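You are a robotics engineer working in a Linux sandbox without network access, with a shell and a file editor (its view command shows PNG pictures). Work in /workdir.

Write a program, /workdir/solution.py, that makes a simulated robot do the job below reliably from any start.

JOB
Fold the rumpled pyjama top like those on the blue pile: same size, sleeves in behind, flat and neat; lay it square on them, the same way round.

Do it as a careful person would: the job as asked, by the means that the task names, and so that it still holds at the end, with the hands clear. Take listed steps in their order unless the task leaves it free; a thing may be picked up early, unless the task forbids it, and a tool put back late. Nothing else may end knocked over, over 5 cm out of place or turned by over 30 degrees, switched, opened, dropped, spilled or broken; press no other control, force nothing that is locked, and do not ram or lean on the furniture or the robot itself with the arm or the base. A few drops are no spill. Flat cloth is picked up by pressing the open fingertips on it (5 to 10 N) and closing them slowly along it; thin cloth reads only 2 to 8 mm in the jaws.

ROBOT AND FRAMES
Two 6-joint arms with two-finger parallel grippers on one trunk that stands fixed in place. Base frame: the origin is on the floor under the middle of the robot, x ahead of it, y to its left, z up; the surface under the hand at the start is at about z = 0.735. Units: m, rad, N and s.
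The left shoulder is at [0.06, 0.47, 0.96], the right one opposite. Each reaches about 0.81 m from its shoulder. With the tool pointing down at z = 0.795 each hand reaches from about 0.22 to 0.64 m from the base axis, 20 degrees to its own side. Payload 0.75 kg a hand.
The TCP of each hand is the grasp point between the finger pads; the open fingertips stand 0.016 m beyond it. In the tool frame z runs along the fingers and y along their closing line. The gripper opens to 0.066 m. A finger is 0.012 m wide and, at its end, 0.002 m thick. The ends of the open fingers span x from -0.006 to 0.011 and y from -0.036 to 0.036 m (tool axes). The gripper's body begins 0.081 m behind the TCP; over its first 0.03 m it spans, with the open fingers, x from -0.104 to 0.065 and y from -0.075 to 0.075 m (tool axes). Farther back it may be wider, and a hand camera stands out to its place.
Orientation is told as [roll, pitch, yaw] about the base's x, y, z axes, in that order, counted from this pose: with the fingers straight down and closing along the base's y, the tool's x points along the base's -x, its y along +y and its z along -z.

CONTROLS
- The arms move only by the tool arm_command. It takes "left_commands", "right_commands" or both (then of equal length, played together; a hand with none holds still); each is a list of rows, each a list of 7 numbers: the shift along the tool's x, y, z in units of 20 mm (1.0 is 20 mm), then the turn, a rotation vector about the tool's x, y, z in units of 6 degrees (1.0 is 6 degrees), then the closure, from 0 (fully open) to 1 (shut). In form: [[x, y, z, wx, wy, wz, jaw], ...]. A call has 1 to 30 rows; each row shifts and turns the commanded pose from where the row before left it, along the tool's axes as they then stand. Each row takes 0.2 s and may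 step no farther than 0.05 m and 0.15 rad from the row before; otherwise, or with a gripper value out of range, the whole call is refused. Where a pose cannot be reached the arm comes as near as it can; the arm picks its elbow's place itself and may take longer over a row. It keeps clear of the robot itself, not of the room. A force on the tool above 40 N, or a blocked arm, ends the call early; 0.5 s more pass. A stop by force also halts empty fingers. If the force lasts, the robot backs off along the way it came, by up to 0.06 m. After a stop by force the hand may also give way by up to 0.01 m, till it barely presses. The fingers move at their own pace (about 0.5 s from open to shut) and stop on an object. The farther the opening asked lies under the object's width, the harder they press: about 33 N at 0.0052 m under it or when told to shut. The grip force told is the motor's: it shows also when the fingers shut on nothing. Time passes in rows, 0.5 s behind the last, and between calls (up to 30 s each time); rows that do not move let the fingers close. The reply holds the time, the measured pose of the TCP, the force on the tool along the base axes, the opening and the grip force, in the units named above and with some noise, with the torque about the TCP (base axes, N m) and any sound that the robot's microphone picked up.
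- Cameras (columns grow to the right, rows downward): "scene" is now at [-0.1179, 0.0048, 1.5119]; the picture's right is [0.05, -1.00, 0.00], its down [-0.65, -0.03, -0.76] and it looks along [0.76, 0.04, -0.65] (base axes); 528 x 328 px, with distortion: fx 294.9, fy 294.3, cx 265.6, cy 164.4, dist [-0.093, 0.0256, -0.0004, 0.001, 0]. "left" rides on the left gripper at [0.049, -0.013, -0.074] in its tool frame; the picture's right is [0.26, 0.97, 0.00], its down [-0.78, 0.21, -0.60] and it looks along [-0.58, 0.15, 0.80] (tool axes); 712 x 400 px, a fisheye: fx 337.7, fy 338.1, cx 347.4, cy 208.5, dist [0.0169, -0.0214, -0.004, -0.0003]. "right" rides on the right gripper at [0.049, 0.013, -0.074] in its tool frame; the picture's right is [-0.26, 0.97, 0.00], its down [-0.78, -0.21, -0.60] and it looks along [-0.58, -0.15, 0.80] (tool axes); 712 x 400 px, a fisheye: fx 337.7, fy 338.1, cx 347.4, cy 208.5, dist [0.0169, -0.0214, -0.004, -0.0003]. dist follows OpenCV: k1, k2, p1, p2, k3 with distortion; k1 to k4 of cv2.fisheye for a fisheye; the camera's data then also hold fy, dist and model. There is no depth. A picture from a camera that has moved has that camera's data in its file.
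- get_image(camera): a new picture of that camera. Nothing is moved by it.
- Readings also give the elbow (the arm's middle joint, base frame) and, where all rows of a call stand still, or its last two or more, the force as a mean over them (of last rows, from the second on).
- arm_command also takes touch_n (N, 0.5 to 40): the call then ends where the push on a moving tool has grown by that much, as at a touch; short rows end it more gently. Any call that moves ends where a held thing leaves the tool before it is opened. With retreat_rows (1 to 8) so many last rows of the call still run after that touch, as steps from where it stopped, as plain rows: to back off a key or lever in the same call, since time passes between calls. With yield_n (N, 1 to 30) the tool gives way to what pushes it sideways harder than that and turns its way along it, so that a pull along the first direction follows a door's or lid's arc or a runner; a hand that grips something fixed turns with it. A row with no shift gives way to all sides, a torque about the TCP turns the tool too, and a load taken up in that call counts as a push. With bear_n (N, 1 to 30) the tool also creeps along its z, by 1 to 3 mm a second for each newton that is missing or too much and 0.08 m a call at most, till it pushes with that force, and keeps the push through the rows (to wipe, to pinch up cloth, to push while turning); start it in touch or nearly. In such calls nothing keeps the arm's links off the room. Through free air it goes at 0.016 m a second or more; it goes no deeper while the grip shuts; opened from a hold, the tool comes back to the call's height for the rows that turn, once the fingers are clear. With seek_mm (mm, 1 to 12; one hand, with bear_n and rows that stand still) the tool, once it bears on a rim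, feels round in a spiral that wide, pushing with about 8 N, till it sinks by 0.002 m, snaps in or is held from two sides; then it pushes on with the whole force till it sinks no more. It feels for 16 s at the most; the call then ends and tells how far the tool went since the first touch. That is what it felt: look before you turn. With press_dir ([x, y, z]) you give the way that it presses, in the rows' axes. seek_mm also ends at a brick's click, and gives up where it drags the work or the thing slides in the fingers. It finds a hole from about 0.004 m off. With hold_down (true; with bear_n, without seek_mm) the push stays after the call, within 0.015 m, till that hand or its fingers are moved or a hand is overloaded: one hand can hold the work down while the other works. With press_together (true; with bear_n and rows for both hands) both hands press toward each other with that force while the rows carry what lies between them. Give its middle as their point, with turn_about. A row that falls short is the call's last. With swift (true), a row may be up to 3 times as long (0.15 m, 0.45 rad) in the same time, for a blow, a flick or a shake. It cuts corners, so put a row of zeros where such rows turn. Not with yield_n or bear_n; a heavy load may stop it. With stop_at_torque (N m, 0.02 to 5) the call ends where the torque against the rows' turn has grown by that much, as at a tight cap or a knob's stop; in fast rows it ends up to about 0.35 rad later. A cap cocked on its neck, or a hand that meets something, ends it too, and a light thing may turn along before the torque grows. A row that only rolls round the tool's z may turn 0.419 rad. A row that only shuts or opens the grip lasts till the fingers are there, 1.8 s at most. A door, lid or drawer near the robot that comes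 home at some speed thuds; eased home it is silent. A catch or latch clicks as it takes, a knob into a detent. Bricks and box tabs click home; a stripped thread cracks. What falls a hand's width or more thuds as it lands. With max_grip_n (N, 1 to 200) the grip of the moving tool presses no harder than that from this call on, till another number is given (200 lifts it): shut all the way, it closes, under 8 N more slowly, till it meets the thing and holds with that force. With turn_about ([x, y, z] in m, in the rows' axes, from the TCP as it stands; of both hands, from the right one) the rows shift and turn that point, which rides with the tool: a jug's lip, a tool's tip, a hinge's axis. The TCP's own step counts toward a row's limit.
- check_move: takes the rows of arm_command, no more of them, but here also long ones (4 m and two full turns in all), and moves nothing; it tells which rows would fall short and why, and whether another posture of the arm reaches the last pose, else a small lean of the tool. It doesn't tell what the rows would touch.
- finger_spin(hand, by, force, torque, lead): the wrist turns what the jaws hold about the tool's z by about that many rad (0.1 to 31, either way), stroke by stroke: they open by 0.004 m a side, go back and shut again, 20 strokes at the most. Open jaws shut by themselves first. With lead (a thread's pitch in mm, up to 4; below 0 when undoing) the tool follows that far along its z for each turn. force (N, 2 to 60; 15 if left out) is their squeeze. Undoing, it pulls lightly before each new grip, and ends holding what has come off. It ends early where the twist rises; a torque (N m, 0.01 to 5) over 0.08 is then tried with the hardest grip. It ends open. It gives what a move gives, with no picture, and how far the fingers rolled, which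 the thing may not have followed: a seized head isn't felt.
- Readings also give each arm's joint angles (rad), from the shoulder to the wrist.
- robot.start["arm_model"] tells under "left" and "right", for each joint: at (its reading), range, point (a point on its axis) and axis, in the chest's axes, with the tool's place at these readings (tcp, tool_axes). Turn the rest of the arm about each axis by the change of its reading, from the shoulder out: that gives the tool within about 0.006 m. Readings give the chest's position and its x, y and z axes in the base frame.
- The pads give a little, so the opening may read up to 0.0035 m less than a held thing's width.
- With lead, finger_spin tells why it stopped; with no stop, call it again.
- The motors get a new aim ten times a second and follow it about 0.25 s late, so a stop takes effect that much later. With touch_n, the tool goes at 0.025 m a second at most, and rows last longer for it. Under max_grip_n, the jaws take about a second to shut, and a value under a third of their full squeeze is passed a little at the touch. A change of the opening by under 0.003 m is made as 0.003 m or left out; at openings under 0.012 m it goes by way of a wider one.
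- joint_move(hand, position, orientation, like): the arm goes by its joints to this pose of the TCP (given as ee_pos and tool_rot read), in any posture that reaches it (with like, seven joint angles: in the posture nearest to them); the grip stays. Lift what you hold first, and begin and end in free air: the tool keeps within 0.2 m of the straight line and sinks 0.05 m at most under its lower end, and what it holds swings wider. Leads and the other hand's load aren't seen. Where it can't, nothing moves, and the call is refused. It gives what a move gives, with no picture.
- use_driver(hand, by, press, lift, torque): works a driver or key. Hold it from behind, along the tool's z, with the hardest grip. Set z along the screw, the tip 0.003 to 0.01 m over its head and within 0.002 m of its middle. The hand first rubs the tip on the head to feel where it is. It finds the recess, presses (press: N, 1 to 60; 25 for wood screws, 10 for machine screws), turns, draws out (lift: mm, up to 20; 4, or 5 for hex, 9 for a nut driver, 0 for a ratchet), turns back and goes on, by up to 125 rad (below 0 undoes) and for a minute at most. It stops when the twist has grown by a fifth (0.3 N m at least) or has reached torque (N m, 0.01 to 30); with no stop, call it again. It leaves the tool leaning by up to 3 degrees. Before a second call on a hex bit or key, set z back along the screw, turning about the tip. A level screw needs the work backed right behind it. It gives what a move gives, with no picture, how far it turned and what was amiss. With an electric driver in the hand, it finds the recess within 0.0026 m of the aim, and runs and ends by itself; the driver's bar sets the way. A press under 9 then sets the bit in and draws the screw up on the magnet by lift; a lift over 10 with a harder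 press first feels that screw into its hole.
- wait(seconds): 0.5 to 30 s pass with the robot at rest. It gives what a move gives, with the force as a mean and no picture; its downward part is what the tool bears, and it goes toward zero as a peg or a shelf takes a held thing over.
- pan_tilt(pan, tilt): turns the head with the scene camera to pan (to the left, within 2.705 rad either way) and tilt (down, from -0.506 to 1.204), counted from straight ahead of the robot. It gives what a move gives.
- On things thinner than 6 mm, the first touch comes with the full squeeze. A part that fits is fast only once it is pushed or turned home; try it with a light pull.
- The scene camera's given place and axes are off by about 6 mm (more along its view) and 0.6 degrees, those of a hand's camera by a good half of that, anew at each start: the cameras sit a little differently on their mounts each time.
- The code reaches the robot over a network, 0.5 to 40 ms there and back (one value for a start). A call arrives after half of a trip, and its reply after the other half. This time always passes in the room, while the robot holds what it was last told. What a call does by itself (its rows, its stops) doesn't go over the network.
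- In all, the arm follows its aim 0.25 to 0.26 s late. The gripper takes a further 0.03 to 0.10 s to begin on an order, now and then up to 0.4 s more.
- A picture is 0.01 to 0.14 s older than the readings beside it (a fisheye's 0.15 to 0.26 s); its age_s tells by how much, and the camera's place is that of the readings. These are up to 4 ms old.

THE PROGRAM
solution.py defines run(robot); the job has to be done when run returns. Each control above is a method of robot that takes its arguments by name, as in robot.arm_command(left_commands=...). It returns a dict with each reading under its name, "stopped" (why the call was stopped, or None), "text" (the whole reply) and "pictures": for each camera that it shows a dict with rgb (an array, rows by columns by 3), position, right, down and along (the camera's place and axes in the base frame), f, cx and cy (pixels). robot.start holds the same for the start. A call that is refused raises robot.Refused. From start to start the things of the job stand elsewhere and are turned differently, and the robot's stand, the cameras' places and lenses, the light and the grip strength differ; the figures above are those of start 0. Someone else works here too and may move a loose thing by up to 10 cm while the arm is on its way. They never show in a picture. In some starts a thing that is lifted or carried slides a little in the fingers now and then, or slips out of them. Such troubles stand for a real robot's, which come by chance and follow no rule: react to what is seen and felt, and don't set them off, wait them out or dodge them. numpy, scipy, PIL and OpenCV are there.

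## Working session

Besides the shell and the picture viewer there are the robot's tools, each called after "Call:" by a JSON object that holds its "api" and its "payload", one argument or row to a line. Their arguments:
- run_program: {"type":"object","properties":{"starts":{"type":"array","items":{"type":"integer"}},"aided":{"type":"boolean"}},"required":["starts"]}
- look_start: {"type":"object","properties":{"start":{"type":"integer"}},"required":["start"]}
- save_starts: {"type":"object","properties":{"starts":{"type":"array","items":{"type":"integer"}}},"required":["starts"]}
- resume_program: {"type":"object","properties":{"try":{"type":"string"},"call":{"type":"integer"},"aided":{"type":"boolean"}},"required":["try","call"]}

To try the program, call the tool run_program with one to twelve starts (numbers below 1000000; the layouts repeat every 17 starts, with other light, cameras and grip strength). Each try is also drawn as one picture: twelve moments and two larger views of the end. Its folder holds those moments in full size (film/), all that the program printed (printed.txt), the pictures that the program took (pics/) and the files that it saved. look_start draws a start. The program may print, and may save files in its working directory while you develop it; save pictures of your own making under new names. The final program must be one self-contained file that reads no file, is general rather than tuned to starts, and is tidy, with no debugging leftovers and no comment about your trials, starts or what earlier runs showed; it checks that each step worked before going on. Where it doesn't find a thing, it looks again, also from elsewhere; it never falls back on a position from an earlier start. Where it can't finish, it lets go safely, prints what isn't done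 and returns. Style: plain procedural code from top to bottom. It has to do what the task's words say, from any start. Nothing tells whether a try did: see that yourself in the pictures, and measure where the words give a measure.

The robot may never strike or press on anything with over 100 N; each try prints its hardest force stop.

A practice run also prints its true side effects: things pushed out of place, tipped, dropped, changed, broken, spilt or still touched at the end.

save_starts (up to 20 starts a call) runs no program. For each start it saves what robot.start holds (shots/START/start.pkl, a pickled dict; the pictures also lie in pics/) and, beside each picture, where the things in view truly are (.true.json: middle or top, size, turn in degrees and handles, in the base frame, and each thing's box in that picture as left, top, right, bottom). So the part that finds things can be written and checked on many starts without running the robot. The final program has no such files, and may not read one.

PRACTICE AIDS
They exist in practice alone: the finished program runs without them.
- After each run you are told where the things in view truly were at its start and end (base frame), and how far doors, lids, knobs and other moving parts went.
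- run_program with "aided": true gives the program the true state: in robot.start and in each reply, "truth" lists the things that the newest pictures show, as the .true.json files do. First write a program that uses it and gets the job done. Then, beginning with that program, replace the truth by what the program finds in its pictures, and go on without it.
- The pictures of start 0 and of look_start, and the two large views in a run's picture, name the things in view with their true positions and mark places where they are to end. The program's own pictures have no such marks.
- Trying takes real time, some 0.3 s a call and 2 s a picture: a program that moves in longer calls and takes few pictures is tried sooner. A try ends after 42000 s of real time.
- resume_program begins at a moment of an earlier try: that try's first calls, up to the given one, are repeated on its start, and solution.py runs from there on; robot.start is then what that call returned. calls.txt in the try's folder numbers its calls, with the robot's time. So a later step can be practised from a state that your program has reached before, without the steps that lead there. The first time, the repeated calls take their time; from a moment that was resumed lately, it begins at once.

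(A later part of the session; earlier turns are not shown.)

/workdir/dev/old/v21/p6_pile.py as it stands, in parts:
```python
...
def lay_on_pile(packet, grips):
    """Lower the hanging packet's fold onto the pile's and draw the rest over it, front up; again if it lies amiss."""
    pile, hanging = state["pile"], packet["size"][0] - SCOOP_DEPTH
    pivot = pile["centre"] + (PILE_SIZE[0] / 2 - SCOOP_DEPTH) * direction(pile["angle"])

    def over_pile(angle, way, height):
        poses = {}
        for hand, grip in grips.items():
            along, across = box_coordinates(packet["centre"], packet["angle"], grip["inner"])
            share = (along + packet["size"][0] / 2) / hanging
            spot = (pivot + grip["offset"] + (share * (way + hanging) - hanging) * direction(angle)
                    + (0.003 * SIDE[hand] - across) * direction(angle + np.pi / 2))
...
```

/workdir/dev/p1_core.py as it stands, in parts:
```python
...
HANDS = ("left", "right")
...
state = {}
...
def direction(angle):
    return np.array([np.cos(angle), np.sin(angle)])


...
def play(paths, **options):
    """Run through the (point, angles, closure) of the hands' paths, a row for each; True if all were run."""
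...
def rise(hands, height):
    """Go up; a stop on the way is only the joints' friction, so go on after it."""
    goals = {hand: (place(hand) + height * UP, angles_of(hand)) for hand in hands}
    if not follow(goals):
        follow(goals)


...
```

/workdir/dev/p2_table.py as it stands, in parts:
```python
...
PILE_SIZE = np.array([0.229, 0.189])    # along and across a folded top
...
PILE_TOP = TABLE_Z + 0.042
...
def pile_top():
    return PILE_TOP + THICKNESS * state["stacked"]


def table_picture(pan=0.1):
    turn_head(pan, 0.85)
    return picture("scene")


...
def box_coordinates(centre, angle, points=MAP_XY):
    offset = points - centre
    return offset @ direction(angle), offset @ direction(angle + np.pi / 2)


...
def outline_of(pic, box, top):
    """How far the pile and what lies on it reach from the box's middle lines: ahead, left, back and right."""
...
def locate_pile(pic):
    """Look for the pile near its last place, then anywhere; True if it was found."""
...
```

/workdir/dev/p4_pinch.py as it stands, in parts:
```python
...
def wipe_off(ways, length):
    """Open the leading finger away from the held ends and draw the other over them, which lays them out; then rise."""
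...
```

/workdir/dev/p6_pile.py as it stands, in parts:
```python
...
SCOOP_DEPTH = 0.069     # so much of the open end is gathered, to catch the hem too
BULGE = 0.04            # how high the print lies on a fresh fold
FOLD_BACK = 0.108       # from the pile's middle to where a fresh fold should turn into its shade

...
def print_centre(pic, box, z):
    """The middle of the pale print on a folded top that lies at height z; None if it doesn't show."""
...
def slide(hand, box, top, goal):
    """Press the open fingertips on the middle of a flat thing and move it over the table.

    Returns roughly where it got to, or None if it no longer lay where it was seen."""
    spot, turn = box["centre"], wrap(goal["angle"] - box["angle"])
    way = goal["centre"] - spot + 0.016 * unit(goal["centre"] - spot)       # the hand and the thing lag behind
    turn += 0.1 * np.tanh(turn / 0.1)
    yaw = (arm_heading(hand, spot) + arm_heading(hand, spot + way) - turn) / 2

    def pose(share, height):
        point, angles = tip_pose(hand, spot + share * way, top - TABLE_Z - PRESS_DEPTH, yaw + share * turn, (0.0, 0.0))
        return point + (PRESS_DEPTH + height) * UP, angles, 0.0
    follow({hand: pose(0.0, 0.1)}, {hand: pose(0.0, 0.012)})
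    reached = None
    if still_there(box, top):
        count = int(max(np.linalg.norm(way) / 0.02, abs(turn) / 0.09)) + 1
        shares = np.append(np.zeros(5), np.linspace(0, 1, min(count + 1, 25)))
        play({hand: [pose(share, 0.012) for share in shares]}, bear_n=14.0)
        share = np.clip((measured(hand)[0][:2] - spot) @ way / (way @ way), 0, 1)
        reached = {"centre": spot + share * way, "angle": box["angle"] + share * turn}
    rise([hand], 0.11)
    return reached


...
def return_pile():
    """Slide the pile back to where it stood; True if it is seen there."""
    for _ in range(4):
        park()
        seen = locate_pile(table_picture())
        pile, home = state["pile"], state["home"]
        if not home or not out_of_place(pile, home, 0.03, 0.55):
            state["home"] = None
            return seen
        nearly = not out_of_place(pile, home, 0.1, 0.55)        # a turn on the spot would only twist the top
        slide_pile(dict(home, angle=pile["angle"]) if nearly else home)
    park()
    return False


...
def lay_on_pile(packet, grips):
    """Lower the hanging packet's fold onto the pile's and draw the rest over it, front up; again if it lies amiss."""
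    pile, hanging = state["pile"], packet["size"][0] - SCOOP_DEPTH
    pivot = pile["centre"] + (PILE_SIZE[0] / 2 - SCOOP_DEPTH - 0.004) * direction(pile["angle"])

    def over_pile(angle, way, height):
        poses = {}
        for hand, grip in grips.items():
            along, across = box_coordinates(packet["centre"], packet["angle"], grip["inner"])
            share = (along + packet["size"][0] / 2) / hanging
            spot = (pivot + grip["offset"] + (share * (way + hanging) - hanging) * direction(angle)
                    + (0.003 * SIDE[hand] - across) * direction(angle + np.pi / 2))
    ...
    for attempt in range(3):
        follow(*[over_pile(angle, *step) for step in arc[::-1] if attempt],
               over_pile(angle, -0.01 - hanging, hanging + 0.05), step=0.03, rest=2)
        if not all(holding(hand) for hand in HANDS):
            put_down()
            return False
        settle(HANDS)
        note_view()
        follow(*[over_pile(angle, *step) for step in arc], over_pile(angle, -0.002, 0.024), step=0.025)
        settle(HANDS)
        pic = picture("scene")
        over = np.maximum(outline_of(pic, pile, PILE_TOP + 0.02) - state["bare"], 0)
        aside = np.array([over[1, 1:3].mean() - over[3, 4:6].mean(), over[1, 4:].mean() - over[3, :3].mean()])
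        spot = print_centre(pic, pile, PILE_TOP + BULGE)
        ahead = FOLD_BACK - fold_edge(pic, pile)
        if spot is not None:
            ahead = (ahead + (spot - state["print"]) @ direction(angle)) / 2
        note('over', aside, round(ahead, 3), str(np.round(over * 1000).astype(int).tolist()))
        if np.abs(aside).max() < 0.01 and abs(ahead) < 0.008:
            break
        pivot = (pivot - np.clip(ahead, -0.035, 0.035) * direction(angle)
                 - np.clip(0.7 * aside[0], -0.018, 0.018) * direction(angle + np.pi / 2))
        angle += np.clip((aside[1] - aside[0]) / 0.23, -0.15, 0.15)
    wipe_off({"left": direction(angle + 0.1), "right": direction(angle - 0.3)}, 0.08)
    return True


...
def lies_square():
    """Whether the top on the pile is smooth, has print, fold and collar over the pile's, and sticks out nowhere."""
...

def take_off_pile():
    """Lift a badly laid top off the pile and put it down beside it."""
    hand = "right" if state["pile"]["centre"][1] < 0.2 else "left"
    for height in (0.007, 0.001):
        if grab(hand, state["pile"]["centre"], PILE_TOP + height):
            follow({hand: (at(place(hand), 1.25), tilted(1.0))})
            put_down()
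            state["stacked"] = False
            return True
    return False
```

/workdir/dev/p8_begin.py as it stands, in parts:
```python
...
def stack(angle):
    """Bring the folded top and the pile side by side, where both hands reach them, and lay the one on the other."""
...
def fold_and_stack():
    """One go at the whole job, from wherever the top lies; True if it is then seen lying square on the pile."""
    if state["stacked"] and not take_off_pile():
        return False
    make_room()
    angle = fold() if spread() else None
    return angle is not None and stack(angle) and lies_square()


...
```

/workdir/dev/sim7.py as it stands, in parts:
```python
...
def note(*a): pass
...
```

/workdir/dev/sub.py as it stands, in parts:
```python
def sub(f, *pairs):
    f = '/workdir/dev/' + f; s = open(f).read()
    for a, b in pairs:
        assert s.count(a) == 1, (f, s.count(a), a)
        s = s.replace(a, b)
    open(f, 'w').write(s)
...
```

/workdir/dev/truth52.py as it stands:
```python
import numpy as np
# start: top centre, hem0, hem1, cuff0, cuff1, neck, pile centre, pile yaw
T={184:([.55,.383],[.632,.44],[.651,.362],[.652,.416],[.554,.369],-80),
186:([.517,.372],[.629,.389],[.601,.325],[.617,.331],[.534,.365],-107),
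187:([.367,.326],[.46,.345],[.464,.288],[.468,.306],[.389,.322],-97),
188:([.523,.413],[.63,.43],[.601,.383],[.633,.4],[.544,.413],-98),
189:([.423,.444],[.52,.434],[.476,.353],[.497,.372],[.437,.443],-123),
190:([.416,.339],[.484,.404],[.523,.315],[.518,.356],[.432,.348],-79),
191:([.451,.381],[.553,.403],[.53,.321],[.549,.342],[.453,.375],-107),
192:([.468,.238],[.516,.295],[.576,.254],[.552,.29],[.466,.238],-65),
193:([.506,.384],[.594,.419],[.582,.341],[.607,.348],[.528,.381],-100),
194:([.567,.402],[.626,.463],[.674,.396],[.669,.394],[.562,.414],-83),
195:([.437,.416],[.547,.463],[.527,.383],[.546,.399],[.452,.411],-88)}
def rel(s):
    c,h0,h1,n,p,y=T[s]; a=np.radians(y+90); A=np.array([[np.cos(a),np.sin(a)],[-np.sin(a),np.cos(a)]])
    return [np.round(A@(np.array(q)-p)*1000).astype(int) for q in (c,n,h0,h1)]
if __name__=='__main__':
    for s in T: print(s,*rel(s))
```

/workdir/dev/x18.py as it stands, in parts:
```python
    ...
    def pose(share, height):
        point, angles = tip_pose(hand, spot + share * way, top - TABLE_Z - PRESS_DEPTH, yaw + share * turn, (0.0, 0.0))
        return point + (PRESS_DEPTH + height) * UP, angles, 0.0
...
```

```bash
cd /workdir/dev; cat v1.py; cat hooks.py; cat p1_core.py | sed -n 1,330p
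```

```text
from lays import *
import truth52,truth53
def meas(pic,near):
    state.update(pile=near,stacked=True); ok=locate_pile(pic); pile=state['pile']
    o=outline_of(pic,pile,pile_top())
    spot=print_centre(pic,pile,PILE_TOP+BULGE*0.75)
    seam,collar=collar_seam(*face_of(pic,pile,PILE_TOP+0.012))
    pa=np.nan if spot is None else box_coordinates(pile['centre'],pile['angle'],spot)[1]
    r=np.median(o[3,1:6])
    return np.array([np.median(o[1]+o[3,::-1]), pa+r, collar[1]+r])*1000, ok
runs=sorted(glob.glob('/workdir/runs/04[89]_start*')+glob.glob('/workdir/runs/05[0-8]_start*')+glob.glob('/workdir/runs/060_start*'))
for run in runs:
    s=int(run[-3:]); t=truth52 if s in truth52.T else truth53 if s in truth53.T else None
    src=run if int(run[14:17])<54 else '/workdir/runs/053_start196'
    ls=lays_of(src)
    if not ls: continue
    setup_run(src); state.update(stacked=False,pile=None)
    locate_pile(load(sorted(glob.glob(src+'/pics/*_scene.png'))[1])); home=state['pile']
    a,_=meas(load(ls[-1]['check']),{'centre':np.array([0.4,0.1]),'angle':0.05})
    b,ok=meas(load(sorted(glob.glob(run+'/pics/*_scene.png'))[-1]),home)
    T=t and src==run and t.rel(s)[0].tolist()
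    if os.path.exists(run+'/log.txt'): T=[re.search(r'centre (\[.*?\])',l).group(1) for l in open(run+'/log.txt') if 'TRUE laid' in l or 'TRUE end' in l]
    print(run[14:],ok,b.round(),'change',(b-a).round(),'median',np.nanmedian(b-a).round(),T)


# ======== dev hooks
import time as _time, pickle as _pickle
_LOG = open('log.txt', 'w')
_T0 = _time.time()
np.set_printoptions(precision=3, suppress=True, linewidth=220)
def note(*a):
    print(f"{state['reading']['t']:6.1f} {_time.time()-_T0:5.0f}", *a, file=_LOG, flush=True)
def _short(v):
    if isinstance(v, np.ndarray): return str(v) if v.size < 10 else f'<{v.shape}>'
    if isinstance(v, dict): return '<pic>' if 'rgb' in v else '{' + ', '.join(f'{k}:{_short(x)}' for k, x in v.items()) + '}'
    if isinstance(v, (list, tuple)): return '(' + ', '.join(_short(x) for x in v[:8]) + ')'
    if isinstance(v, (float, np.floating)): return f'{v:.3f}'
    return str(v)
def _trace(name):
    f = globals()[name]
    def g(*a, **k):
        r = f(*a, **k)
        note('<', name, _short(a)[:150], '->', _short(r)[:400])
        return r
    globals()[name] = g
class _Spy:
    def __init__(self, robot): self.robot, self.start, self.Refused, self.n = robot, robot.start, robot.Refused, 0
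    def __getattr__(self, name):
        def call(**k):
            r = getattr(self.robot, name)(**k); self.n += 1
            if name == 'get_image':
                T = [t for t in r.get('truth', []) if 'rumpled py' in t['name']]
                if T: state['truth'] = T[0]
                P = [t for t in r.get('truth', []) if t['name'].startswith('folded py')]
                if P: state['true_pile'] = P
                import glob, os
                last = sorted(glob.glob('pics/*' + k['camera'] + '.png'))[-1:]
                note(f'  #{self.n} pic', [os.path.basename(x)[:-4] for x in last], *([T[0].get('own_corners'), T[0].get('neck'), T[0].get('lies_open')] if T else []), *(['pile'] + [(*t['centre'], t['yaw'] + 90) for t in P] if k['camera'] == 'scene' else []))
            elif name == 'arm_command':
                s = ''
                for h in HANDS:
                    if h + '_commands' in k:
                        p = np.array(r[h + '_ee_pos'])
                        s += f" {h[0]}{p} e{np.round((p - state['aim'][h][0]) * 1000)} F{np.round(r[h + '_contact_force'])} w{r[h + '_width'] * 1000:.1f} q4={r[h + '_joint angles'][4]:.1f}"
                extra = [l for l in r['text'].split('\n') if not l.startswith(('left_', 'right_', 'chest', 'head', 't:', 'left joints', 'right joints', 'stops so'))]
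                state['reading'] = r
                note(f'  #{self.n}', len(next(v for q, v in k.items() if 'commands' in q)), s, *(['!!'] + extra if extra else []))
            return r
        return call
_run = run
def run(robot):
    for n in TRACE: _trace(n)
    try:
        _run(_Spy(robot))
    except Exception:
        import traceback
        note(traceback.format_exc()); print('EXC', traceback.format_exc().splitlines()[-1][:150])
    finally:
        _pickle.dump({k: v for k, v in state.items() if k != 'robot'}, open('state.pkl', 'wb'))
"""Spread a rumpled pyjama top, fold it like those on the pile and lay it on them."""
import cv2
import numpy as np
from scipy import ndimage, optimize
from scipy.spatial.transform import Rotation

HANDS = ("left", "right")
SIDE = {"left": 1.0, "right": -1.0}
OTHER = {"left": "right", "right": "left"}
SHOULDER = {"left": np.array([0.06, 0.47, 0.96]), "right": np.array([0.06, -0.47, 0.96])}
TOOL_DOWN = np.diag([-1.0, 1.0, -1.0])
UP = np.array([0.0, 0.0, 1.0])
FINGERTIP = np.array([0.0025, 0.0, 0.016])      # between the ends of the fingers, in the tool's axes
TOOL_LENGTH = 0.2       # wrist to TCP
ARM_LENGTH = 0.606      # shoulder to wrist
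LEAST_BEND = 0.244      # half of what the elbow is kept bent
LEAST_RISE = 0.2        # of the upper arm
TCP_REACH = 0.765
MOST_ROLL = 2.88        # of the last joint
CHEST_FRONT = 0.25      # the hands have to stay ahead of this
FULL_OPENING = 0.066
TABLE_Z = 0.735

CELL = 0.002            # the map of the table: rows run along x, columns along y
MAP_X = np.arange(0.16, 0.92, CELL)
MAP_Y = np.arange(-0.50, 0.66, CELL)
MAP_XY = np.stack(np.meshgrid(MAP_X, MAP_Y, indexing="ij"), axis=-1)

state = {}


# ---------------------------------------------------------------- geometry

def unit(v):
    return np.asarray(v, float) / (np.linalg.norm(v) + 1e-12)


def heading(v):
    return np.arctan2(v[1], v[0])


def direction(angle):
    return np.array([np.cos(angle), np.sin(angle)])


def wrap(angle):
    return (angle + np.pi) % (2 * np.pi) - np.pi


def at(xy, z):
    return np.array([xy[0], xy[1], z])


def arm_heading(hand, point):
    return heading(np.asarray(point)[:2] - SHOULDER[hand][:2])


def tool_axes(hand, point, angles):
    """The tool's axes from its outward tilt, sideways lean and twist, all counted from the arm's own plane."""
    tilt, lean, twist = angles
    turn = Rotation.from_euler("z", arm_heading(hand, point)) * Rotation.from_euler("YXZ", [-tilt, lean, twist])
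    return turn.as_matrix() @ TOOL_DOWN


def tool_angles(hand, point, axes):
    turn = Rotation.from_euler("z", -arm_heading(hand, point)) * Rotation.from_matrix(axes @ TOOL_DOWN)
    return turn.as_euler("YXZ") * [-1, 1, 1]


def posture(hand, point, tilt, lean):
    """How much farther out the wrist could go, and how far it bends down from the forearm."""
    offset = point - SHOULDER[hand]
    out = np.hypot(np.linalg.norm(offset[:2]) - TOOL_LENGTH * np.sin(tilt) * np.cos(lean), TOOL_LENGTH * np.sin(lean))
    rise = offset[2] + TOOL_LENGTH * np.cos(tilt) * np.cos(lean)
    stretch, slope = np.hypot(out, rise), np.arctan2(rise, out)
    forearm = slope - np.arccos(np.minimum(stretch / ARM_LENGTH, 1.0))
    return ARM_LENGTH * np.cos(np.maximum(LEAST_BEND, LEAST_RISE - slope)) - stretch, forearm + np.pi / 2 - tilt


def possible_tilts(hand, point, lean):
    """The tilts at which neither the elbow nor the wrist is nearly straight."""
    tilts = np.arange(-0.9, 2.3, 0.002)
    spare, bend = posture(hand, point, tilts, lean)
    return tilts[(spare >= 0) & (np.hypot(bend, lean) >= 0.25) & (bend >= 0) & (bend <= 2.1)]


def within_reach(hand, point, angles):
    """The nearest pose that the arm takes with ease and without winding up its wrist."""
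    offset = point - SHOULDER[hand]
    for reach in np.arange(TCP_REACH, 0.7, -0.002):
        point = SHOULDER[hand] + offset * min(1.0, reach / np.linalg.norm(offset))
        if len(possible_tilts(hand, point, 0.0)):
            break
    for lean in np.linspace(angles[1], 0.0, 41):
        tilts = possible_tilts(hand, point, lean)
        if len(tilts):
            break
    tilt = np.clip(angles[0], tilts[0], tilts[-1]) if len(tilts) else angles[0]
    bend = posture(hand, point, tilt, lean)[1]
    wound = np.arctan2(np.sin(lean) * np.cos(bend), np.sin(bend)) + lean / 2
    return point, np.array([tilt, lean, np.clip(angles[2], -MOST_ROLL - wound, MOST_ROLL - wound)])


def tilted(tilt):
    return np.array([tilt, 0.0, 0.0])


def leaning(hand, point, yaw, lean):
    """The angles of a tool that is turned by yaw and whose fingers then lean along a level vector, by its length."""
    turn = Rotation.from_rotvec([lean[1], -lean[0], 0.0]) * Rotation.from_euler("z", yaw)
    return tool_angles(hand, point, turn.as_matrix() @ TOOL_DOWN)


# ---------------------------------------------------------------- motion

def measured(hand):
    reading = state["reading"]
    turn = Rotation.from_euler("xyz", reading[hand + "_tool_rot"]).as_matrix()
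    return np.array(reading[hand + "_ee_pos"]), turn @ TOOL_DOWN


def aim_as_measured(hand):
    point, axes = measured(hand)
    state["aim"][hand] = (point, tool_angles(hand, point, axes))


def place(hand):
    return state["aim"][hand][0]


def angles_of(hand):
    return state["aim"][hand][1]


def holding(hand, thickness=0.0006):
    return state["jaw"][hand] == 1.0 and thickness < state["reading"][hand + "_width"] < 0.025


def closure(opening):
    return 1.0 - opening / FULL_OPENING


def arm_angles(hand, point, angles):
    """How steeply the upper arm rises, and how much more steeply the forearm does."""
    wrist = point - TOOL_LENGTH * tool_axes(hand, point, angles)[:, 2] - SHOULDER[hand]
    half_bend = np.arccos(min(np.linalg.norm(wrist) / ARM_LENGTH, 1.0))
    return np.array([np.arctan2(wrist[2], np.hypot(wrist[0], wrist[1])) + half_bend, -2 * half_bend])


def with_lead(hand, point, angles):
    """The pose to command for this one: the shoulder and the elbow sag, and lag by their friction the way they turn."""
    axes, (upper, bend), ways = tool_axes(hand, point, angles), arm_angles(hand, point, angles), state["ways"][hand]
    ahead = at(direction(arm_heading(hand, point - TOOL_LENGTH * axes[:, 2])), 0.0)
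    out = ARM_LENGTH / 2 * (np.cos(upper) + np.cos(upper + bend))
    elbow = SHOULDER[hand] + ARM_LENGTH / 2 * (np.cos(upper) * ahead + np.sin(upper) * UP)
    for joint, lead in ((elbow, 0.007 + 0.01 * ways[1]),
                        (SHOULDER[hand], 0.058 * out - 0.007 + (0.012 + 0.022 * out) * ways[0])):
        turn = Rotation.from_rotvec(lead * np.cross(ahead, UP)).as_matrix()
        point, axes = joint + turn @ (point - joint), turn @ axes
    return point, axes


def rows_for(paths, pressing):
    """The rows that take the hands through their paths; a step that the lead makes too long is split."""
    rows = {hand: [] for hand in paths}
    for waypoints in zip(*paths.values()):
        steps = {}
        for hand, (point, angles, jaw) in zip(paths, waypoints):
            start, axes = with_lead(hand, *state["aim"][hand])
            if not pressing:
                turning = arm_angles(hand, point, angles) - arm_angles(hand, *state["aim"][hand])
                state["ways"][hand] = np.clip(state["ways"][hand] + turning / 0.003, -1, 1)
            state["aim"][hand], state["jaw"][hand] = (point, angles), jaw
            end, end_axes = with_lead(hand, point, angles)
            steps[hand] = axes.T @ (end - start), Rotation.from_matrix(axes.T @ end_axes).as_rotvec()
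        parts = 1 + int(max(max(np.linalg.norm(shift) / 0.0499, np.linalg.norm(turn) / 0.149)
                            for shift, turn in steps.values()))
        for hand, (shift, turn) in steps.items():
            for part in range(parts):
                turned_back = Rotation.from_rotvec(-turn * part / parts)
                row = np.hstack([turned_back.apply(shift) / 0.02, turn / np.radians(6)]) / parts
                rows[hand].append(row.tolist() + [float(state["jaw"][hand])])
    return rows


def play(paths, **options):
    """Run through the (point, angles, closure) of the hands' paths, a row for each; True if all were run."""
    rows = rows_for(paths, "bear_n" in options)
    for first in range(0, max(map(len, rows.values())), 30):
        commands = {hand + "_commands": rows[hand][first:first + 30] for hand in paths}
        reply = state["reading"] = state["robot"].arm_command(**commands, **options)
        if reply["stopped"] or "out of reach" in reply["text"]:
            for hand in paths:
                aim_as_measured(hand)
                state["ways"][hand] = np.full(2, -0.8)      # no lead: the commanded pose is now the measured one
            return False
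    if "bear_n" in options:
        for hand in paths:
            state["aim"][hand] = (at(place(hand), measured(hand)[0][2]), angles_of(hand))
    return True


def follow(*legs, step=0.047, rest=0, **options):
    """Move through waypoints; each leg maps a hand to (point, angles) or (point, angles, closure)."""
    hands = [hand for hand in HANDS if any(hand in leg for leg in legs)]
    last = {hand: np.hstack([*state["aim"][hand], state["jaw"][hand]]) for hand in hands}
    paths = {hand: [] for hand in hands}
    for leg in legs:
        fine, effort = {}, np.zeros(60)
        for hand in hands:
            goal = last[hand].copy()
            if hand in leg:
                goal[:4 + len(leg[hand])] = np.hstack(leg[hand])
            fine[hand] = np.linspace(last[hand], goal, 61)
            for row in fine[hand][1:]:
                row[:3], row[3:6] = within_reach(hand, row[:3], row[3:6])
            turns = Rotation.from_matrix([tool_axes(hand, row[:3], row[3:6]) for row in fine[hand]])
            effort = np.max([effort, np.linalg.norm(np.diff(fine[hand][:, :3], axis=0), axis=1) / step,
                             (turns[:-1].inv() * turns[1:]).magnitude() / 0.135], axis=0)
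            last[hand] = fine[hand][-1]
        effort = np.append(0.0, np.cumsum(effort + 1e-6))
        for mark in np.linspace(0, effort[-1], int(np.ceil(effort[-1])) + 1)[1:]:
            for hand in hands:
                row = np.array([np.interp(mark, effort, column) for column in fine[hand].T])
                paths[hand].append((row[:3], row[3:6], float(np.clip(row[6], 0, 1))))
    return play({hand: path + path[-1:] * rest for hand, path in paths.items()}, **options)


def take_bearings(hands):
    """Count the next moves from where the hands have really come to rest."""
    for hand in hands:
        state["aim"][hand] = (measured(hand)[0], angles_of(hand))


def settle(hands):
    """Move on by what the hands still lack of their aims."""
    goals = {hand: state["aim"][hand] for hand in hands}
    take_bearings(hands)
    if max(np.linalg.norm(place(hand) - goals[hand][0]) for hand in hands) > 0.004:
        follow(goals)


def rise(hands, height):
    """Go up; a stop on the way is only the joints' friction, so go on after it."""
    goals = {hand: (place(hand) + height * UP, angles_of(hand)) for hand in hands}
    if not follow(goals):
        follow(goals)


def set_jaws(hands, *closures, **options):
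    """One row for each closure, with the hands standing still."""
    return play({hand: [(*state["aim"][hand], jaw) for jaw in closures] for hand in hands}, **options)


def parked(hand):
    return np.array([0.24, SIDE[hand] * 0.50, 1.03]), tilted(0.3), 0.0


def park(hands=HANDS):
    for _ in range(3):
        if all(np.linalg.norm(place(hand) - parked(hand)[0]) < 0.04 for hand in hands):
            return
        follow({hand: parked(hand) for hand in hands}, rest=1)
        for hand in hands:
            aim_as_measured(hand)


def turn_head(pan, tilt):
    if state.get("head") != (pan, tilt):
        state["reading"] = state["robot"].pan_tilt(pan=pan, tilt=tilt)
        state["head"] = (pan, tilt)


# ---------------------------------------------------------------- pictures

def picture(camera):
    pic = dict(state["robot"].get_image(camera=camera)["pictures"][camera])
    pic["camera"] = camera
    if camera == "scene":
        pic["given"] = dict(pic)
        pic = remounted(pic, state["mount"])
    return pic


def remounted(pic, error):
    """The picture with its camera turned and shifted on its mount."""
    axes = camera_axes(pic["given"])
    right, down, along = Rotation.from_rotvec(error[:3]).as_matrix() @ axes
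    return dict(pic, right=right, down=down, along=along, position=pic["given"]["position"] + error[3:] @ axes)


def add_sighting(pic, seen, found):
    """Correct the scene camera's mount with a point that it saw at one place and a hand found at another."""
    state["sightings"].append((pic, project(pic, seen), found))

    def misfit(error):
        pixels = [(project(remounted(view, error), point) - pixel) / 1.5 for view, pixel, point in state["sightings"]]
        return np.hstack([*pixels, error[:3] / 0.012, error[3:] / 0.007])
    state["mount"] = optimize.least_squares(misfit, state["mount"], loss="soft_l1", x_scale=0.01).x


def camera_axes(pic):
    return np.stack([pic["right"], pic["down"], pic["along"]])


def project(pic, points):
    """Pixels (column, row) of points in the base frame."""
    local = (np.asarray(points, float) - pic["position"]) @ camera_axes(pic).T
    x, y, z = local[..., 0], local[..., 1], local[..., 2]
    k = pic["dist"]
    if pic["model"] == "fisheye":
        radius = np.hypot(x, y) + 1e-9
        angle = np.minimum(np.arctan2(radius, z), 1.4)
        scale = angle * (1 + k[0] * angle ** 2 + k[1] * angle ** 4 + k[2] * angle ** 6 + k[3] * angle ** 8) / radius
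        u, v = x * scale, y * scale
    else:
        x, y = x / np.maximum(z, 1e-3), y / np.maximum(z, 1e-3)
        r2 = np.minimum(x * x + y * y, 2.0)
        scale = 1 + k[0] * r2 + k[1] * r2 ** 2 + k[4] * r2 ** 3
        u = x * scale + 2 * k[2] * x * y + k[3] * (r2 + 2 * x * x)
        v = y * scale + k[2] * (r2 + 2 * y * y) + 2 * k[3] * x * y
    return np.stack([pic["f"] * u + pic["cx"], pic["fy"] * v + pic["cy"]], axis=-1)


def sample(pic, image, points, outside=0.0):
    """The image's values at the pixels of an array of points."""
    pixels = project(pic, points).astype(np.float32)
    shape = pixels.shape[:-1]
    pixels = pixels.reshape(shape[0], -1, 2)
    values = cv2.remap(image.astype(np.float32), pixels[..., 0], pixels[..., 1], cv2.INTER_LINEAR,
```

```bash
cd /workdir/dev; cat lays.py; cat truth53.py; (time python3 v1.py) 2>&1 | tail -60; grep TRUE /workdir/runs/062_start196/log.txt | cut -c1-200
```

```text
# helper: for every lay of a run: (survey picture before the lift, held pictures, check picture)
from tst import *
import tst; tst.note = lambda *a: None
def arms_away(pic):
    return sample(pic, lit_pixels(pic), map_points(0.78)[100:280, 200:450]).mean() > 0.97
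def lays_of(run):
    cache = '/tmp/lays_' + os.path.basename(run) + '.pkl'
    if os.path.exists(cache): return pickle.load(open(cache, 'rb'))
    setup_run(run); state.update(stacked=False, pile=None); out = []; cur = None
    for f in sorted(glob.glob(run + '/pics/*_scene.png'))[1:]:
        pic = load(f)
        if abs(pic['along'][2] + np.sin(0.85)) > 0.03: continue
        if not arms_away(pic):
            if cur: cur['between'].append(f)
            continue
        blue = sample(pic, blueness(pic), map_points(0.76)) > 0.6
        near = lambda c: blue[np.linalg.norm(MAP_XY - c, axis=-1) < 0.07].mean()
        pile_near, packet = near([0.41, 0.1]) > 0.6 and blue[MAP_XY[..., 1] > 0.27].mean() < 0.01, near([0.44, -0.135]) > 0.6
        if pile_near and packet: cur = dict(bare=f, between=[])
        elif pile_near and cur: out.append(dict(cur, check=f)); cur = None
        else: cur = None
    pickle.dump(out, open(cache, 'wb'))
    return out
def measure(run, lay):
    setup_run(run); state.update(stacked=False, pile={'centre': np.array([0.4, 0.1]), 'angle': 0.0})
    a, pic = load(lay['bare']), load(lay['check'])
    locate_pile(a); pile = state['pile']
    pr, col, bare = print_centre(a, pile, PILE_TOP), collar_seam(*face_of(a, pile, PILE_TOP)), outline_of(a, pile, PILE_TOP)
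    state['stacked'] = True
    spot = print_centre(pic, pile, PILE_TOP + BULGE); face = face_of(pic, pile, PILE_TOP + BULGE / 2); seam, collar = collar_seam(*face)
    return dict(a=a, pic=pic, pile=pile, print=None if spot is None or pr is None else np.array(box_coordinates(pr, pile['angle'], spot)) * 1000, collar=(collar - col[1]) * 1000, seam=seam / col[0],
                over=(outline_of(pic, pile, pile_top()) - bare) * 1000, bare=bare * 1000, crease=creased_area(*face) * 1e6)
def pile_view(pic, pile, z, r=0.16, cell=0.001):
    g = np.stack(np.meshgrid(np.arange(r, -r, -cell), np.arange(r, -r, -cell), indexing='ij'), -1)
    p = pile['centre'] + g @ np.stack([direction(pile['angle']), direction(pile['angle'] + np.pi / 2)])
    im = sample(pic, pic['rgb'], np.dstack([p, np.full(g.shape[:2], z)]))
    im = np.clip(im * min(2.2, 200 / np.percentile(im, 85)), 0, 255).astype(np.uint8).copy()
    h = np.round((r - PILE_SIZE[::-1] / 2) / cell).astype(int); H = np.round((r + PILE_SIZE[::-1] / 2) / cell).astype(int)
    cv2.rectangle(im, tuple(h.tolist()), tuple(H.tolist()), (255, 0, 0), 1)
    return im
if __name__ == '__main__':
    ims = []
    for run in sorted(glob.glob(f'/workdir/runs/{int(sys.argv[1]):03d}_start*')):
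        for lay in lays_of(run):
            m = measure(run, lay)
            print(run[-3:], lay['check'][-13:-10], len(lay['between']), 'print', m['print'] is not None and m['print'].round(), 'collar', m['collar'].round(), round(m['seam'], 2), 'crease', round(m['crease']), 'over', m['over'].mean(axis=1).round(), m['over'].max(axis=1).round())
            if not ims: ims.append(pile_view(m['a'], m['pile'], PILE_TOP))
            im = pile_view(m['pic'], m['pile'], PILE_TOP + 0.015); cv2.putText(im, run[-3:] + ' ' + lay['check'][-13:-10], (3, 12), 0, 0.45, (200, 0, 0)); ims.append(im)
    sheet(ims, 5)
import numpy as np
T={211:([.526,.393],[.603,.472],[.624,.399],[.629,.396],[.547,.394],-82),
208:([.449,.385],[.562,.395],[.528,.338],[.544,.354],[.448,.379],-109),
196:([.499,.418],[.584,.451],[.584,.37],[.605,.396],[.496,.39],-100),
197:([.463,.327],[.503,.413],[.557,.354],[.56,.364],[.484,.345],-57),
198:([.437,.326],[.502,.356],[.52,.292],[.54,.314],[.441,.311],-98),
199:([.467,.335],[.565,.329],[.539,.277],[.553,.277],[.485,.327],-116),
201:([.552,.39],[.623,.446],[.652,.375],[.653,.414],[.561,.389],-78),
203:([.524,.363],[.609,.364],[.591,.348],[.62,.324],[.538,.359],-108),
204:([.361,.316],[.446,.315],[.449,.261],[.465,.291],[.401,.316],-92),
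205:([.52,.417],[.609,.443],[.603,.367],[.628,.38],[.542,.415],-98)}
def rel(s):
    c,h0,h1,n,p,y=T[s]; a=np.radians(y+90); A=np.array([[np.cos(a),np.sin(a)],[-np.sin(a),np.cos(a)]])
    return [np.round(A@(np.array(q)-p)*1000).astype(int) for q in (c,n,h0,h1)]
if __name__=='__main__':
    for s in T: print(s,*rel(s))
049_start140 True [192.  88. 110.] change [ 9. -7. 11.] median 9.0 ['[0, 1, 13]', '[1, 3, 12]']
049_start141 True [186.  98. 101.] change [-0.  1.  9.] median 1.0 ['[-12, -8, 13]', '[-11, -6, 12]']
049_start143 True [187. 111. 119.] change [-1. -3.  5.] median -1.0 ['[-14, 3, 14]', '[-12, 8, 13]']
049_start144 True [185.  95. 124.] change [ 9. -7. 27.] median 9.0 ['[-18, 5, 16]', '[-18, 7, 15]']
049_start146 True [179. 100.  93.] change [0. 3. 2.] median 2.0 ['[-13, 5, 14]', '[-13, 6, 13]']
049_start148 True [184.  82. 114.] change [ -3. -15.  12.] median -3.0 ['[-14, -5, 13]', '[-12, -2, 12]']
049_start149 True [179. 100. 103.] change [3. 6. 6.] median 6.0 ['[-5, -2, 15]', '[190, 211, 13]']
049_start150 True [178.  95. 108.] change [ 4.  2. 15.] median 4.0 ['[-9, -3, 14]', '[-5, 4, 12]']
049_start152 True [191.  93. 117.] change [13. -1. 13.] median 13.0 ['[0, 3, 13]', '[1, 6, 13]']
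050_start155 True [179.  79.  93.] change [ -3. -14.  16.] median -3.0 ['[-12, -8, 13]', '[-13, -6, 13]']
050_start159 True [185.  84.  84.] change [ -4. -21.  -6.] median -6.0 ['[-5, -7, 11]', '[-4, -5, 11]']
050_start162 True [184.  85. 108.] change [11. -7. 16.] median 11.0 ['[-8, 1, 14]', '[-6, 2, 13]']
050_start164 True [182.  82. 105.] change [ 4. -6. 18.] median 4.0 ['[-29, -9, 14]', '[-27, -5, 13]']
050_start168 True [171.  72.  79.] change [-12. -11.  -9.] median -11.0 ['[-30, -10, 14]', '[195, 169, 14]']
051_start172 True [181.  68.  95.] change [ -4. -25.   9.] median -4.0 []
051_start173 True [174.  88.  77.] change [1. 3. 4.] median 3.0 []
051_start174 True [196.  93. 104.] change [ 6. -7.  7.] median 6.0 []
051_start175 True [185. 104. 103.] change [ 7.  4. 16.] median 7.0 []
051_start176 True [172.  76.  88.] change [-6. -1.  2.] median -1.0 []
051_start177 True [178. 109. 102.] change [-3. -8.  4.] median -3.0 []
051_start178 True [182.  79. 106.] change [ 2. -4. 10.] median 2.0 []
051_start179 True [192.  72. 112.] change [ 10. -33.   4.] median 4.0 []
051_start180 True [184.  99.  94.] change [2. 4. 6.] median 4.0 []
051_start181 True [179.  85. 123.] change [ 2. -7. 20.] median 2.0 []
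051_start182 True [179.  83. 110.] change [ 9. -6. 16.] median 9.0 []
051_start183 True [176.  90.  95.] change [4. 7. 4.] median 4.0 []
052_start184 True [195. 114. 126.] change [17. 13. 22.] median 17.0 [-2, 14]
052_start185 True [181.  86. 100.] change [  8. -13.   9.] median 8.0 None
052_start186 True [181.  74.  94.] change [ -2. -14.   6.] median -2.0 [-18, 2]
052_start187 True [179.  89.  99.] change [ 2. -7.  5.] median 2.0 [-22, 1]
052_start188 True [181.  97. 105.] change [ -1. -15.   1.] median -1.0 [-21, -3]
052_start189 True [181.  72.  81.] change [ -7. -23.  -5.] median -7.0 [-12, -7]
052_start190 True [182.  93.  94.] change [-3. -6.  1.] median -3.0 [-17, -6]
052_start191 True [193.  89. 101.] change [14. -7.  0.] median 0.0 [-4, 5]
052_start192 True [183. 106. 108.] change [-0.  0.  4.] median 0.0 [2, -1]
052_start193 True [180.  72.  89.] change [-2. -5. 11.] median -2.0 [-22, -1]
052_start194 True [172.  82.  68.] change [ -6.  -5. -15.] median -6.0 [4, -13]
052_start195 True [182.  85.  88.] change [-2. -7. 13.] median -2.0 [-15, 6]
053_start196 True [205. 109. 152.] change [26. 24. 53.] median 26.0 [-2, 28]
053_start197 True [184.  96.  86.] change [2. 8. 5.] median 5.0 [-27, -4]
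053_start198 True [199. 104. 118.] change [21. 25. 30.] median 25.0 [-6, 14]
053_start199 True [171.  74.  94.] change [-2. -6. 13.] median -2.0 [-20, -1]
053_start200 True [174.  91. 114.] change [-2.  0.  9.] median 0.0 None
053_start201 True [181.  90. 108.] change [ 0. -3.  7.] median 0.0 [-9, 3]
053_start202 True [182.  83. 103.] change [  3. -13.  11.] median 3.0 None
053_start203 True [182.  77. 100.] change [ 8. -6. 13.] median 8.0 [-15, -1]
053_start204 True [183.  90.  90.] change [ -3. -14.   3.] median -3.0 [-40, -1]
053_start205 True [183.  87.  93.] change [ -0. -17.   4.] median -0.0 [-22, -1]
053_start208 True [188.  82. 107.] change [ 5. -8. 24.] median 5.0 [-1, 6]
053_start211 True [159.  64.  78.] change [-20. -34.  -5.] median -20.0 [-21, 2]
054_start196 True [180.  75. 106.] change [  0. -10.   7.] median 0.0 ['[-11, 0, 12]', '[-11, 0, 12]']
055_start196 True [180.  75. 105.] change [  1. -10.   6.] median 1.0 ['[-11, 0, 12]', '[-11, 1, 12]']
056_start196 True [179.  71. 105.] change [ -1. -13.   6.] median -1.0 ['[-11, 0, 12]', '[-10, 2, 12]']
057_start196 True [180.  73. 104.] change [  0. -11.   5.] median 0.0 ['[-10, 0, 12]']
058_start196 True [197. 100. 131.] change [18. 16. 32.] median 18.0 []
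060_start196 True [180.  70. 106.] change [  1. -14.   7.] median 1.0 []

real	2m25.743s
user	1m52.732s
sys	0m12.631s
 235.2     1 TRUE laid centre [-11, 0, 12] top 37 corners [[-105, -94, 10], [-98, 94, 4], [88, -85, 12], [90, 84, 5]] neck [97, -7, 8] hem [63, 41, 5] [86, -18, 10] 0.27
 244.7    79 TRUE 5 24 0.02 centre [-11, 1, 12] top 37 corners [[-104, -91, 12], [-98, 95, 4], [86, -89, 11], [91, 86, 4]] neck [97, -7, 6] hem [65, 43, 5] [85, -20, 10] 0.27
 255.6   148 TRUE 5 24 0.02 centre [-41, -191, 11] top 36 corners [[-153, -124, 5], [-107, -305, 11], [32, -80, 3], [78, -249, 10]] neck [65, -170, 5] hem [21, -128, 5] [56, -184, 10] 0.27
 268.2   156 TRUE 10 14 0.012 centre [-41, -191, 11] top 36 corners [[-153, -124, 5], [-107, -305, 11], [32, -80, 3], [78, -249, 10]] neck [65, -170, 5] hem [21, -128, 5] [56, -184, 10] 0.27
 278.3   163 TRUE 10 14 0.012 centre [-41, -191, 11] top 36 corners [[-153, -124, 5], [-107, -305, 11], [32, -80, 3], [78, -249, 10]] neck [65, -170, 5] hem [21, -128, 5] [56, -184, 10] 0.27
 288.1   170 TRUE 10 14 0.04 centre [-41, -191, 11] top 36 corners [[-153, -124, 5], [-107, -305, 11], [32, -80, 3], [78, -249, 10]] neck [65, -170, 5] hem [21, -128, 5] [56, -184, 10] 0.27
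 298.0   177 TRUE 10 14 0.04 centre [-41, -191, 11] top 36 corners [[-153, -124, 5], [-107, -305, 11], [32, -80, 3], [78, -249, 10]] neck [65, -170, 5] hem [21, -128, 5] [56, -184, 10] 0.27
 309.0   185 TRUE 10 7 0.02 centre [-41, -191, 11] top 36 corners [[-153, -124, 5], [-107, -305, 11], [32, -80, 3], [78, -249, 10]] neck [65, -170, 5] hem [21, -128, 5] [56, -184, 10] 0.27
 320.9   223 TRUE 10 7 0.02 centre [-38, -337, 11] top 36 corners [[-159, -290, 5], [-80, -461, 11], [4, -208, 13], [92, -370, 10]] neck [63, -294, 5] hem [11, -260, 5] [57, -310, 10] 0.27
```

```bash
cd /workdir/dev; cat > /tmp/e1.py <<'EOF'
import sys; sys.path.insert(0,'/workdir/dev')
from sub import *
sub('p6_pile.py',
 ('FOLD_BACK = 0.108 ', 'FOLD_BACK = 0.104 '),
 ('''        shares = np.append(np.zeros(5), np.linspace(0, 1, min(count + 1, 25)))
        play({hand: [pose(share, 0.012) for share in shares]}, bear_n=14.0)
''','''        waits, force = (10, 17.0) if state["stacked"] else (5, 14.0)        # the loose top has to take the pile along
        shares = np.append(np.zeros(waits), np.linspace(0, 1, min(count + 1, 30 - waits)))
        play({hand: [pose(share, 0.012) for share in shares]}, bear_n=force)
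'''),
 ('''            state["home"] = None
            return seen
''','''            return seen
'''),
 ('(PILE_SIZE[0] / 2 - SCOOP_DEPTH - 0.004) * direction', '(PILE_SIZE[0] / 2 - SCOOP_DEPTH) * direction'),
 ('over_pile(angle, -0.002, 0.024), step=0.025)', 'over_pile(angle, -0.003, 0.033), step=0.025)'),
 ('ahead = (ahead + (spot - state["print"]) @ direction(angle)) / 2', 'ahead = (ahead + (spot - state["print"]) @ direction(angle) - 0.003) / 2'),
 ('''    wipe_off({"left": direction(angle + 0.1)''','''    rise(HANDS, -0.009)
    wipe_off({"left": direction(angle + 0.1)'''),
 ('''def take_off_pile():''','''def print_inset():
    """How far the uppermost print lies from the pile's right edge; None if it doesn't show."""
    pic = table_picture()
    locate_pile(pic)
    pile = state["pile"]
    spot = print_centre(pic, pile, PILE_TOP + 0.75 * BULGE)
    if spot is None:
        return None
    return box_coordinates(pile["centre"], pile["angle"], spot)[1] + np.median(outline_of(pic, pile, pile_top())[3, 1:6])


def return_with_top():
    """Slide the pile back with the top on it; False if the top is seen to have slipped on the way."""
    before = print_inset()
    return_pile()
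    after = print_inset()
    note('inset', before, after)
    return before is None or after is None or after - before < 0.015


def take_off_pile():'''),
)
sub('p8_begin.py', ('stack(angle) and lies_square()\n', 'stack(angle) and lies_square() and return_with_top()\n'))
EOF
python3 /tmp/e1.py; grep -n "def wipe_off" -A32 p4_pinch.py; grep -n "def grab" -A30 p3_air.py; grep -n "def put_down" -A22 p3_air.py; grep -n '"home"' p*_*.py; cat xt.py | head -40; cat x18.py
```

```text
144:def wipe_off(ways, length):
145-    """Open the leading finger away from the held ends and draw the other over them, which lays them out; then rise."""
146-    def pose(hand, ahead, up, opening):
147-        point, angles = within_reach(hand, place(hand) + at(ahead * ways[hand], up), angles_of(hand))
148-        slope = abs(tool_axes(hand, point, angles)[2, 1])
149-        return point + slope * (opening - 0.02) / 2 * UP, angles, closure(opening)
150-    steps = (0.002, 0.0, 0.02), (0.004, 0.0, 0.022), (0.026, 0.002, 0.05), (length, 0.012, 0.05)
151-    follow(*[{hand: pose(hand, *step) for hand in ways} for step in steps], step=0.014)
152-    rise(ways, 0.08)
17:def grab(hand, spot, z):
18-    """Shut the fingers on loose cloth with their tips at this height and lift it a little; True if they hold it."""
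19-    point = at(spot, z + FINGERTIP[2])
20-    angles = within_reach(hand, point + 0.05 * UP, tilted(0.0))[1]
21-    follow({hand: (point + 0.13 * UP, angles)}, {hand: (point + 0.03 * UP, angles)}, {hand: (point, angles)})
22-    set_jaws([hand], 0.35, 0.7, 1.0)
23-    rise([hand], 0.15)
24-    if not holding(hand):
25-        set_jaws([hand], 0.0)
26-    return holding(hand)
27-
28-
29-def pick_heap():
30-    """Take a shallow hold in the middle of whatever lies there; the hand that has it, or None."""
31-    for height in (0.027, 0.01, 0.001):
32-        view = survey(0.006 + height)
33-        if view is None:
34-            continue
35-        depth = ndimage.distance_transform_edt(view["mask"])
36-        spot = MAP_XY[np.unravel_index(depth.argmax(), depth.shape)]
37-        hand = "left" if np.linalg.norm(spot - SHOULDER["left"][:2]) < 0.7 or spot[1] > 0 else "right"
38-        if grab(hand, spot, TABLE_Z + height):
39-            return hand
40-    return None
41-
42-
43-def before_pile(pic, points, margin):
44-    """Which points the camera sees with the pile behind them."""
45-    eye, pile = pic["position"], state["pile"]
46-    behind = eye[:2] + (points - eye)[..., :2] * (eye[2] - PILE_TOP) / np.maximum(eye[2] - points[..., 2:], 0.001)
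47-    return beyond_folded_top(*box_coordinates(pile["centre"], pile["angle"], behind)) < margin
155:def put_down():
156-    """Lower whatever the hands hold onto the free part of the table and let go."""
157-    holders = [hand for hand in HANDS if holding(hand)]
158-    if holders:
159-        poses = abreast(state["edge"] + 0.2, np.mean(state["lane"]), TABLE_Z + 0.1,
160-                        min(hands_apart(), 0.3) * (len(holders) - 1), 0.5)
161-        follow({hand: (at(pose[0], max(place(hand)[2], 1.28)), tilted(1.0)) if hand in holders else parked(hand)
162-                for hand, pose in poses.items()}, {hand: poses[hand] for hand in holders})
163-        set_jaws(holders, 0.0)
164-        rise(holders, 0.12)
165-
166-
167-def hanging_widths():
168-    """How wide the top is a little below the hands that stretch it, and farther down."""
169-    pic, middle = table_picture(), (measured("left")[0] + measured("right")[0]) / 2
170-    drop, aside = np.meshgrid([0.11, 0.2], np.arange(-0.25, 0.25, 0.002), indexing="ij")
171-    lines = middle + np.dstack([np.full(drop.shape, 0.02), aside, -drop])
172-    widths = 0.002 * sample(pic, ndimage.binary_fill_holes(cloth_pixels(pic)), lines).sum(axis=1)
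173-    note('hanging', *widths)
174-    return widths
175-
176-
177-def shake_out(holder, by_tip):
p6_pile.py:131:        state["home"] = state["home"] or state["pile"]
p6_pile.py:140:        home = state["home"] or state["pile"]
p6_pile.py:153:        pile, home = state["pile"], state["home"]


TRACE = ['pick_heap', 'lowest_from_hand', 'find_lowest', 'take_lowest', 'shake_out', 'lay_out', 'draw_over', 'spread', 'lift_packet', 'find_again', 'pinch', 'find_packet', 'turn_over', 'fold_side', 'fold_hem_over', 'lay_on_pile', 'slide', 'return_pile']
def note_view(hands=()):
    picture('scene')
    for h in hands: picture(h)
def tell(fit):
    note('fit', f"{fit['score']:.2f}", fit['nape'], round(np.degrees(fit['angle'])), fit['scale'], ' '.join(f'{k[0][:3]}{k[1]}:{v:.1f}' for k, v in sorted(fit['shows'].items())), 'lane', np.array(state['lane']), 'mount', state['mount'])
import os as _os
def ticket(variants):
    for k in range(100):
        try:
            _os.mkdir(f'/tmp/tickets/{k}'); break
        except FileExistsError: pass
        except Exception as e:
            print('ticket', e); k = 0; break
    print('variant', k, variants[k % len(variants)])
    return variants[k % len(variants)]
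def inspect():
    c = state['pile']['centre']
    p = at(c - 0.13 * direction(arm_heading('left', c)), 0.99)
    follow({'left': (p, tilted(0.0), 0.0)}, rest=1); picture('left')
    park()
def true_state(label):
    state.pop('truth', None); turn_head(0.1, 0.85)
    picture('scene')
    if 'truth' not in state: return
    T = state['truth']; p = max(state['true_pile'], key=lambda p: p['centre'][2])
    a = np.radians(p['yaw'] + 90); A = np.array([[np.cos(a), np.sin(a)], [-np.sin(a), np.cos(a)]])
    f = lambda q: np.round(np.append(A @ (np.array(q[:2]) - p['centre'][:2]), q[2] - 0.777) * 1000).astype(int).tolist()
    note('TRUE', label, 'centre', f(T['centre']), 'top', round((T['top_z'] - 0.777) * 1000), 'corners', sorted(f(c) for c in T['corners']), 'neck', f(T['neck']), 'hem', f(T['own_corners'][0]), f(T['own_corners'][1]), T['lies_open'])
def side_view(c=None):
    c = state['pile']['centre'] if c is None else c
    p = np.array([c[0] - 0.075, c[1] - 0.19, 0.805])
    follow({'right': (p + 0.12 * UP, tilted(0.9), 0.0)}, {'right': (p, tilted(0.9), 0.0)}, rest=1); picture('right')
    rise(['right'], 0.12)


WAITS, FORCE, PACE = 10, 14.0, 0.02
def run(robot):
    state.update(mount=np.zeros(6))
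    state.update(robot=robot, reading=robot.start, aim={}, ways={h: np.full(2, -1.0) for h in HANDS}, jaw={h: 0.0 for h in HANDS},
                 cast={}, edge=0.25, sightings=[], stacked=True, pile=None, head=(0.1, 0.85))
    for h in HANDS: aim_as_measured(h)
    hand, top = 'left', pile_top()
    p, axes = measured(hand)
    spot = np.array([0.395, 0.1]); yaw = heading(-axes[:, 0])
    goal = np.array([0.511, 0.426]); turn = -0.36
    way = goal - spot + 0.016 * unit(goal - spot); turn += 0.1 * np.tanh(turn / 0.1)
    note('at', p, spot, yaw, angles_of(hand))
    def pose(share, height):
        point, angles = tip_pose(hand, spot + share * way, top - TABLE_Z - PRESS_DEPTH, yaw + share * turn, (0.0, 0.0))
        return point + (PRESS_DEPTH + height) * UP, angles, 0.0
    state['aim'][hand] = pose(0.0, 0.012)[:2]
    count = int(max(np.linalg.norm(way) / PACE, abs(turn) / 0.09)) + 1
    shares = np.append(np.zeros(WAITS), np.linspace(0, 1, min(count + 1, 30 - WAITS)))
    play({hand: [pose(share, 0.012) for share in shares]}, bear_n=FORCE)
    note(state['reading']['text'])
    rise([hand], 0.11)
    park()
    picture('scene')
```

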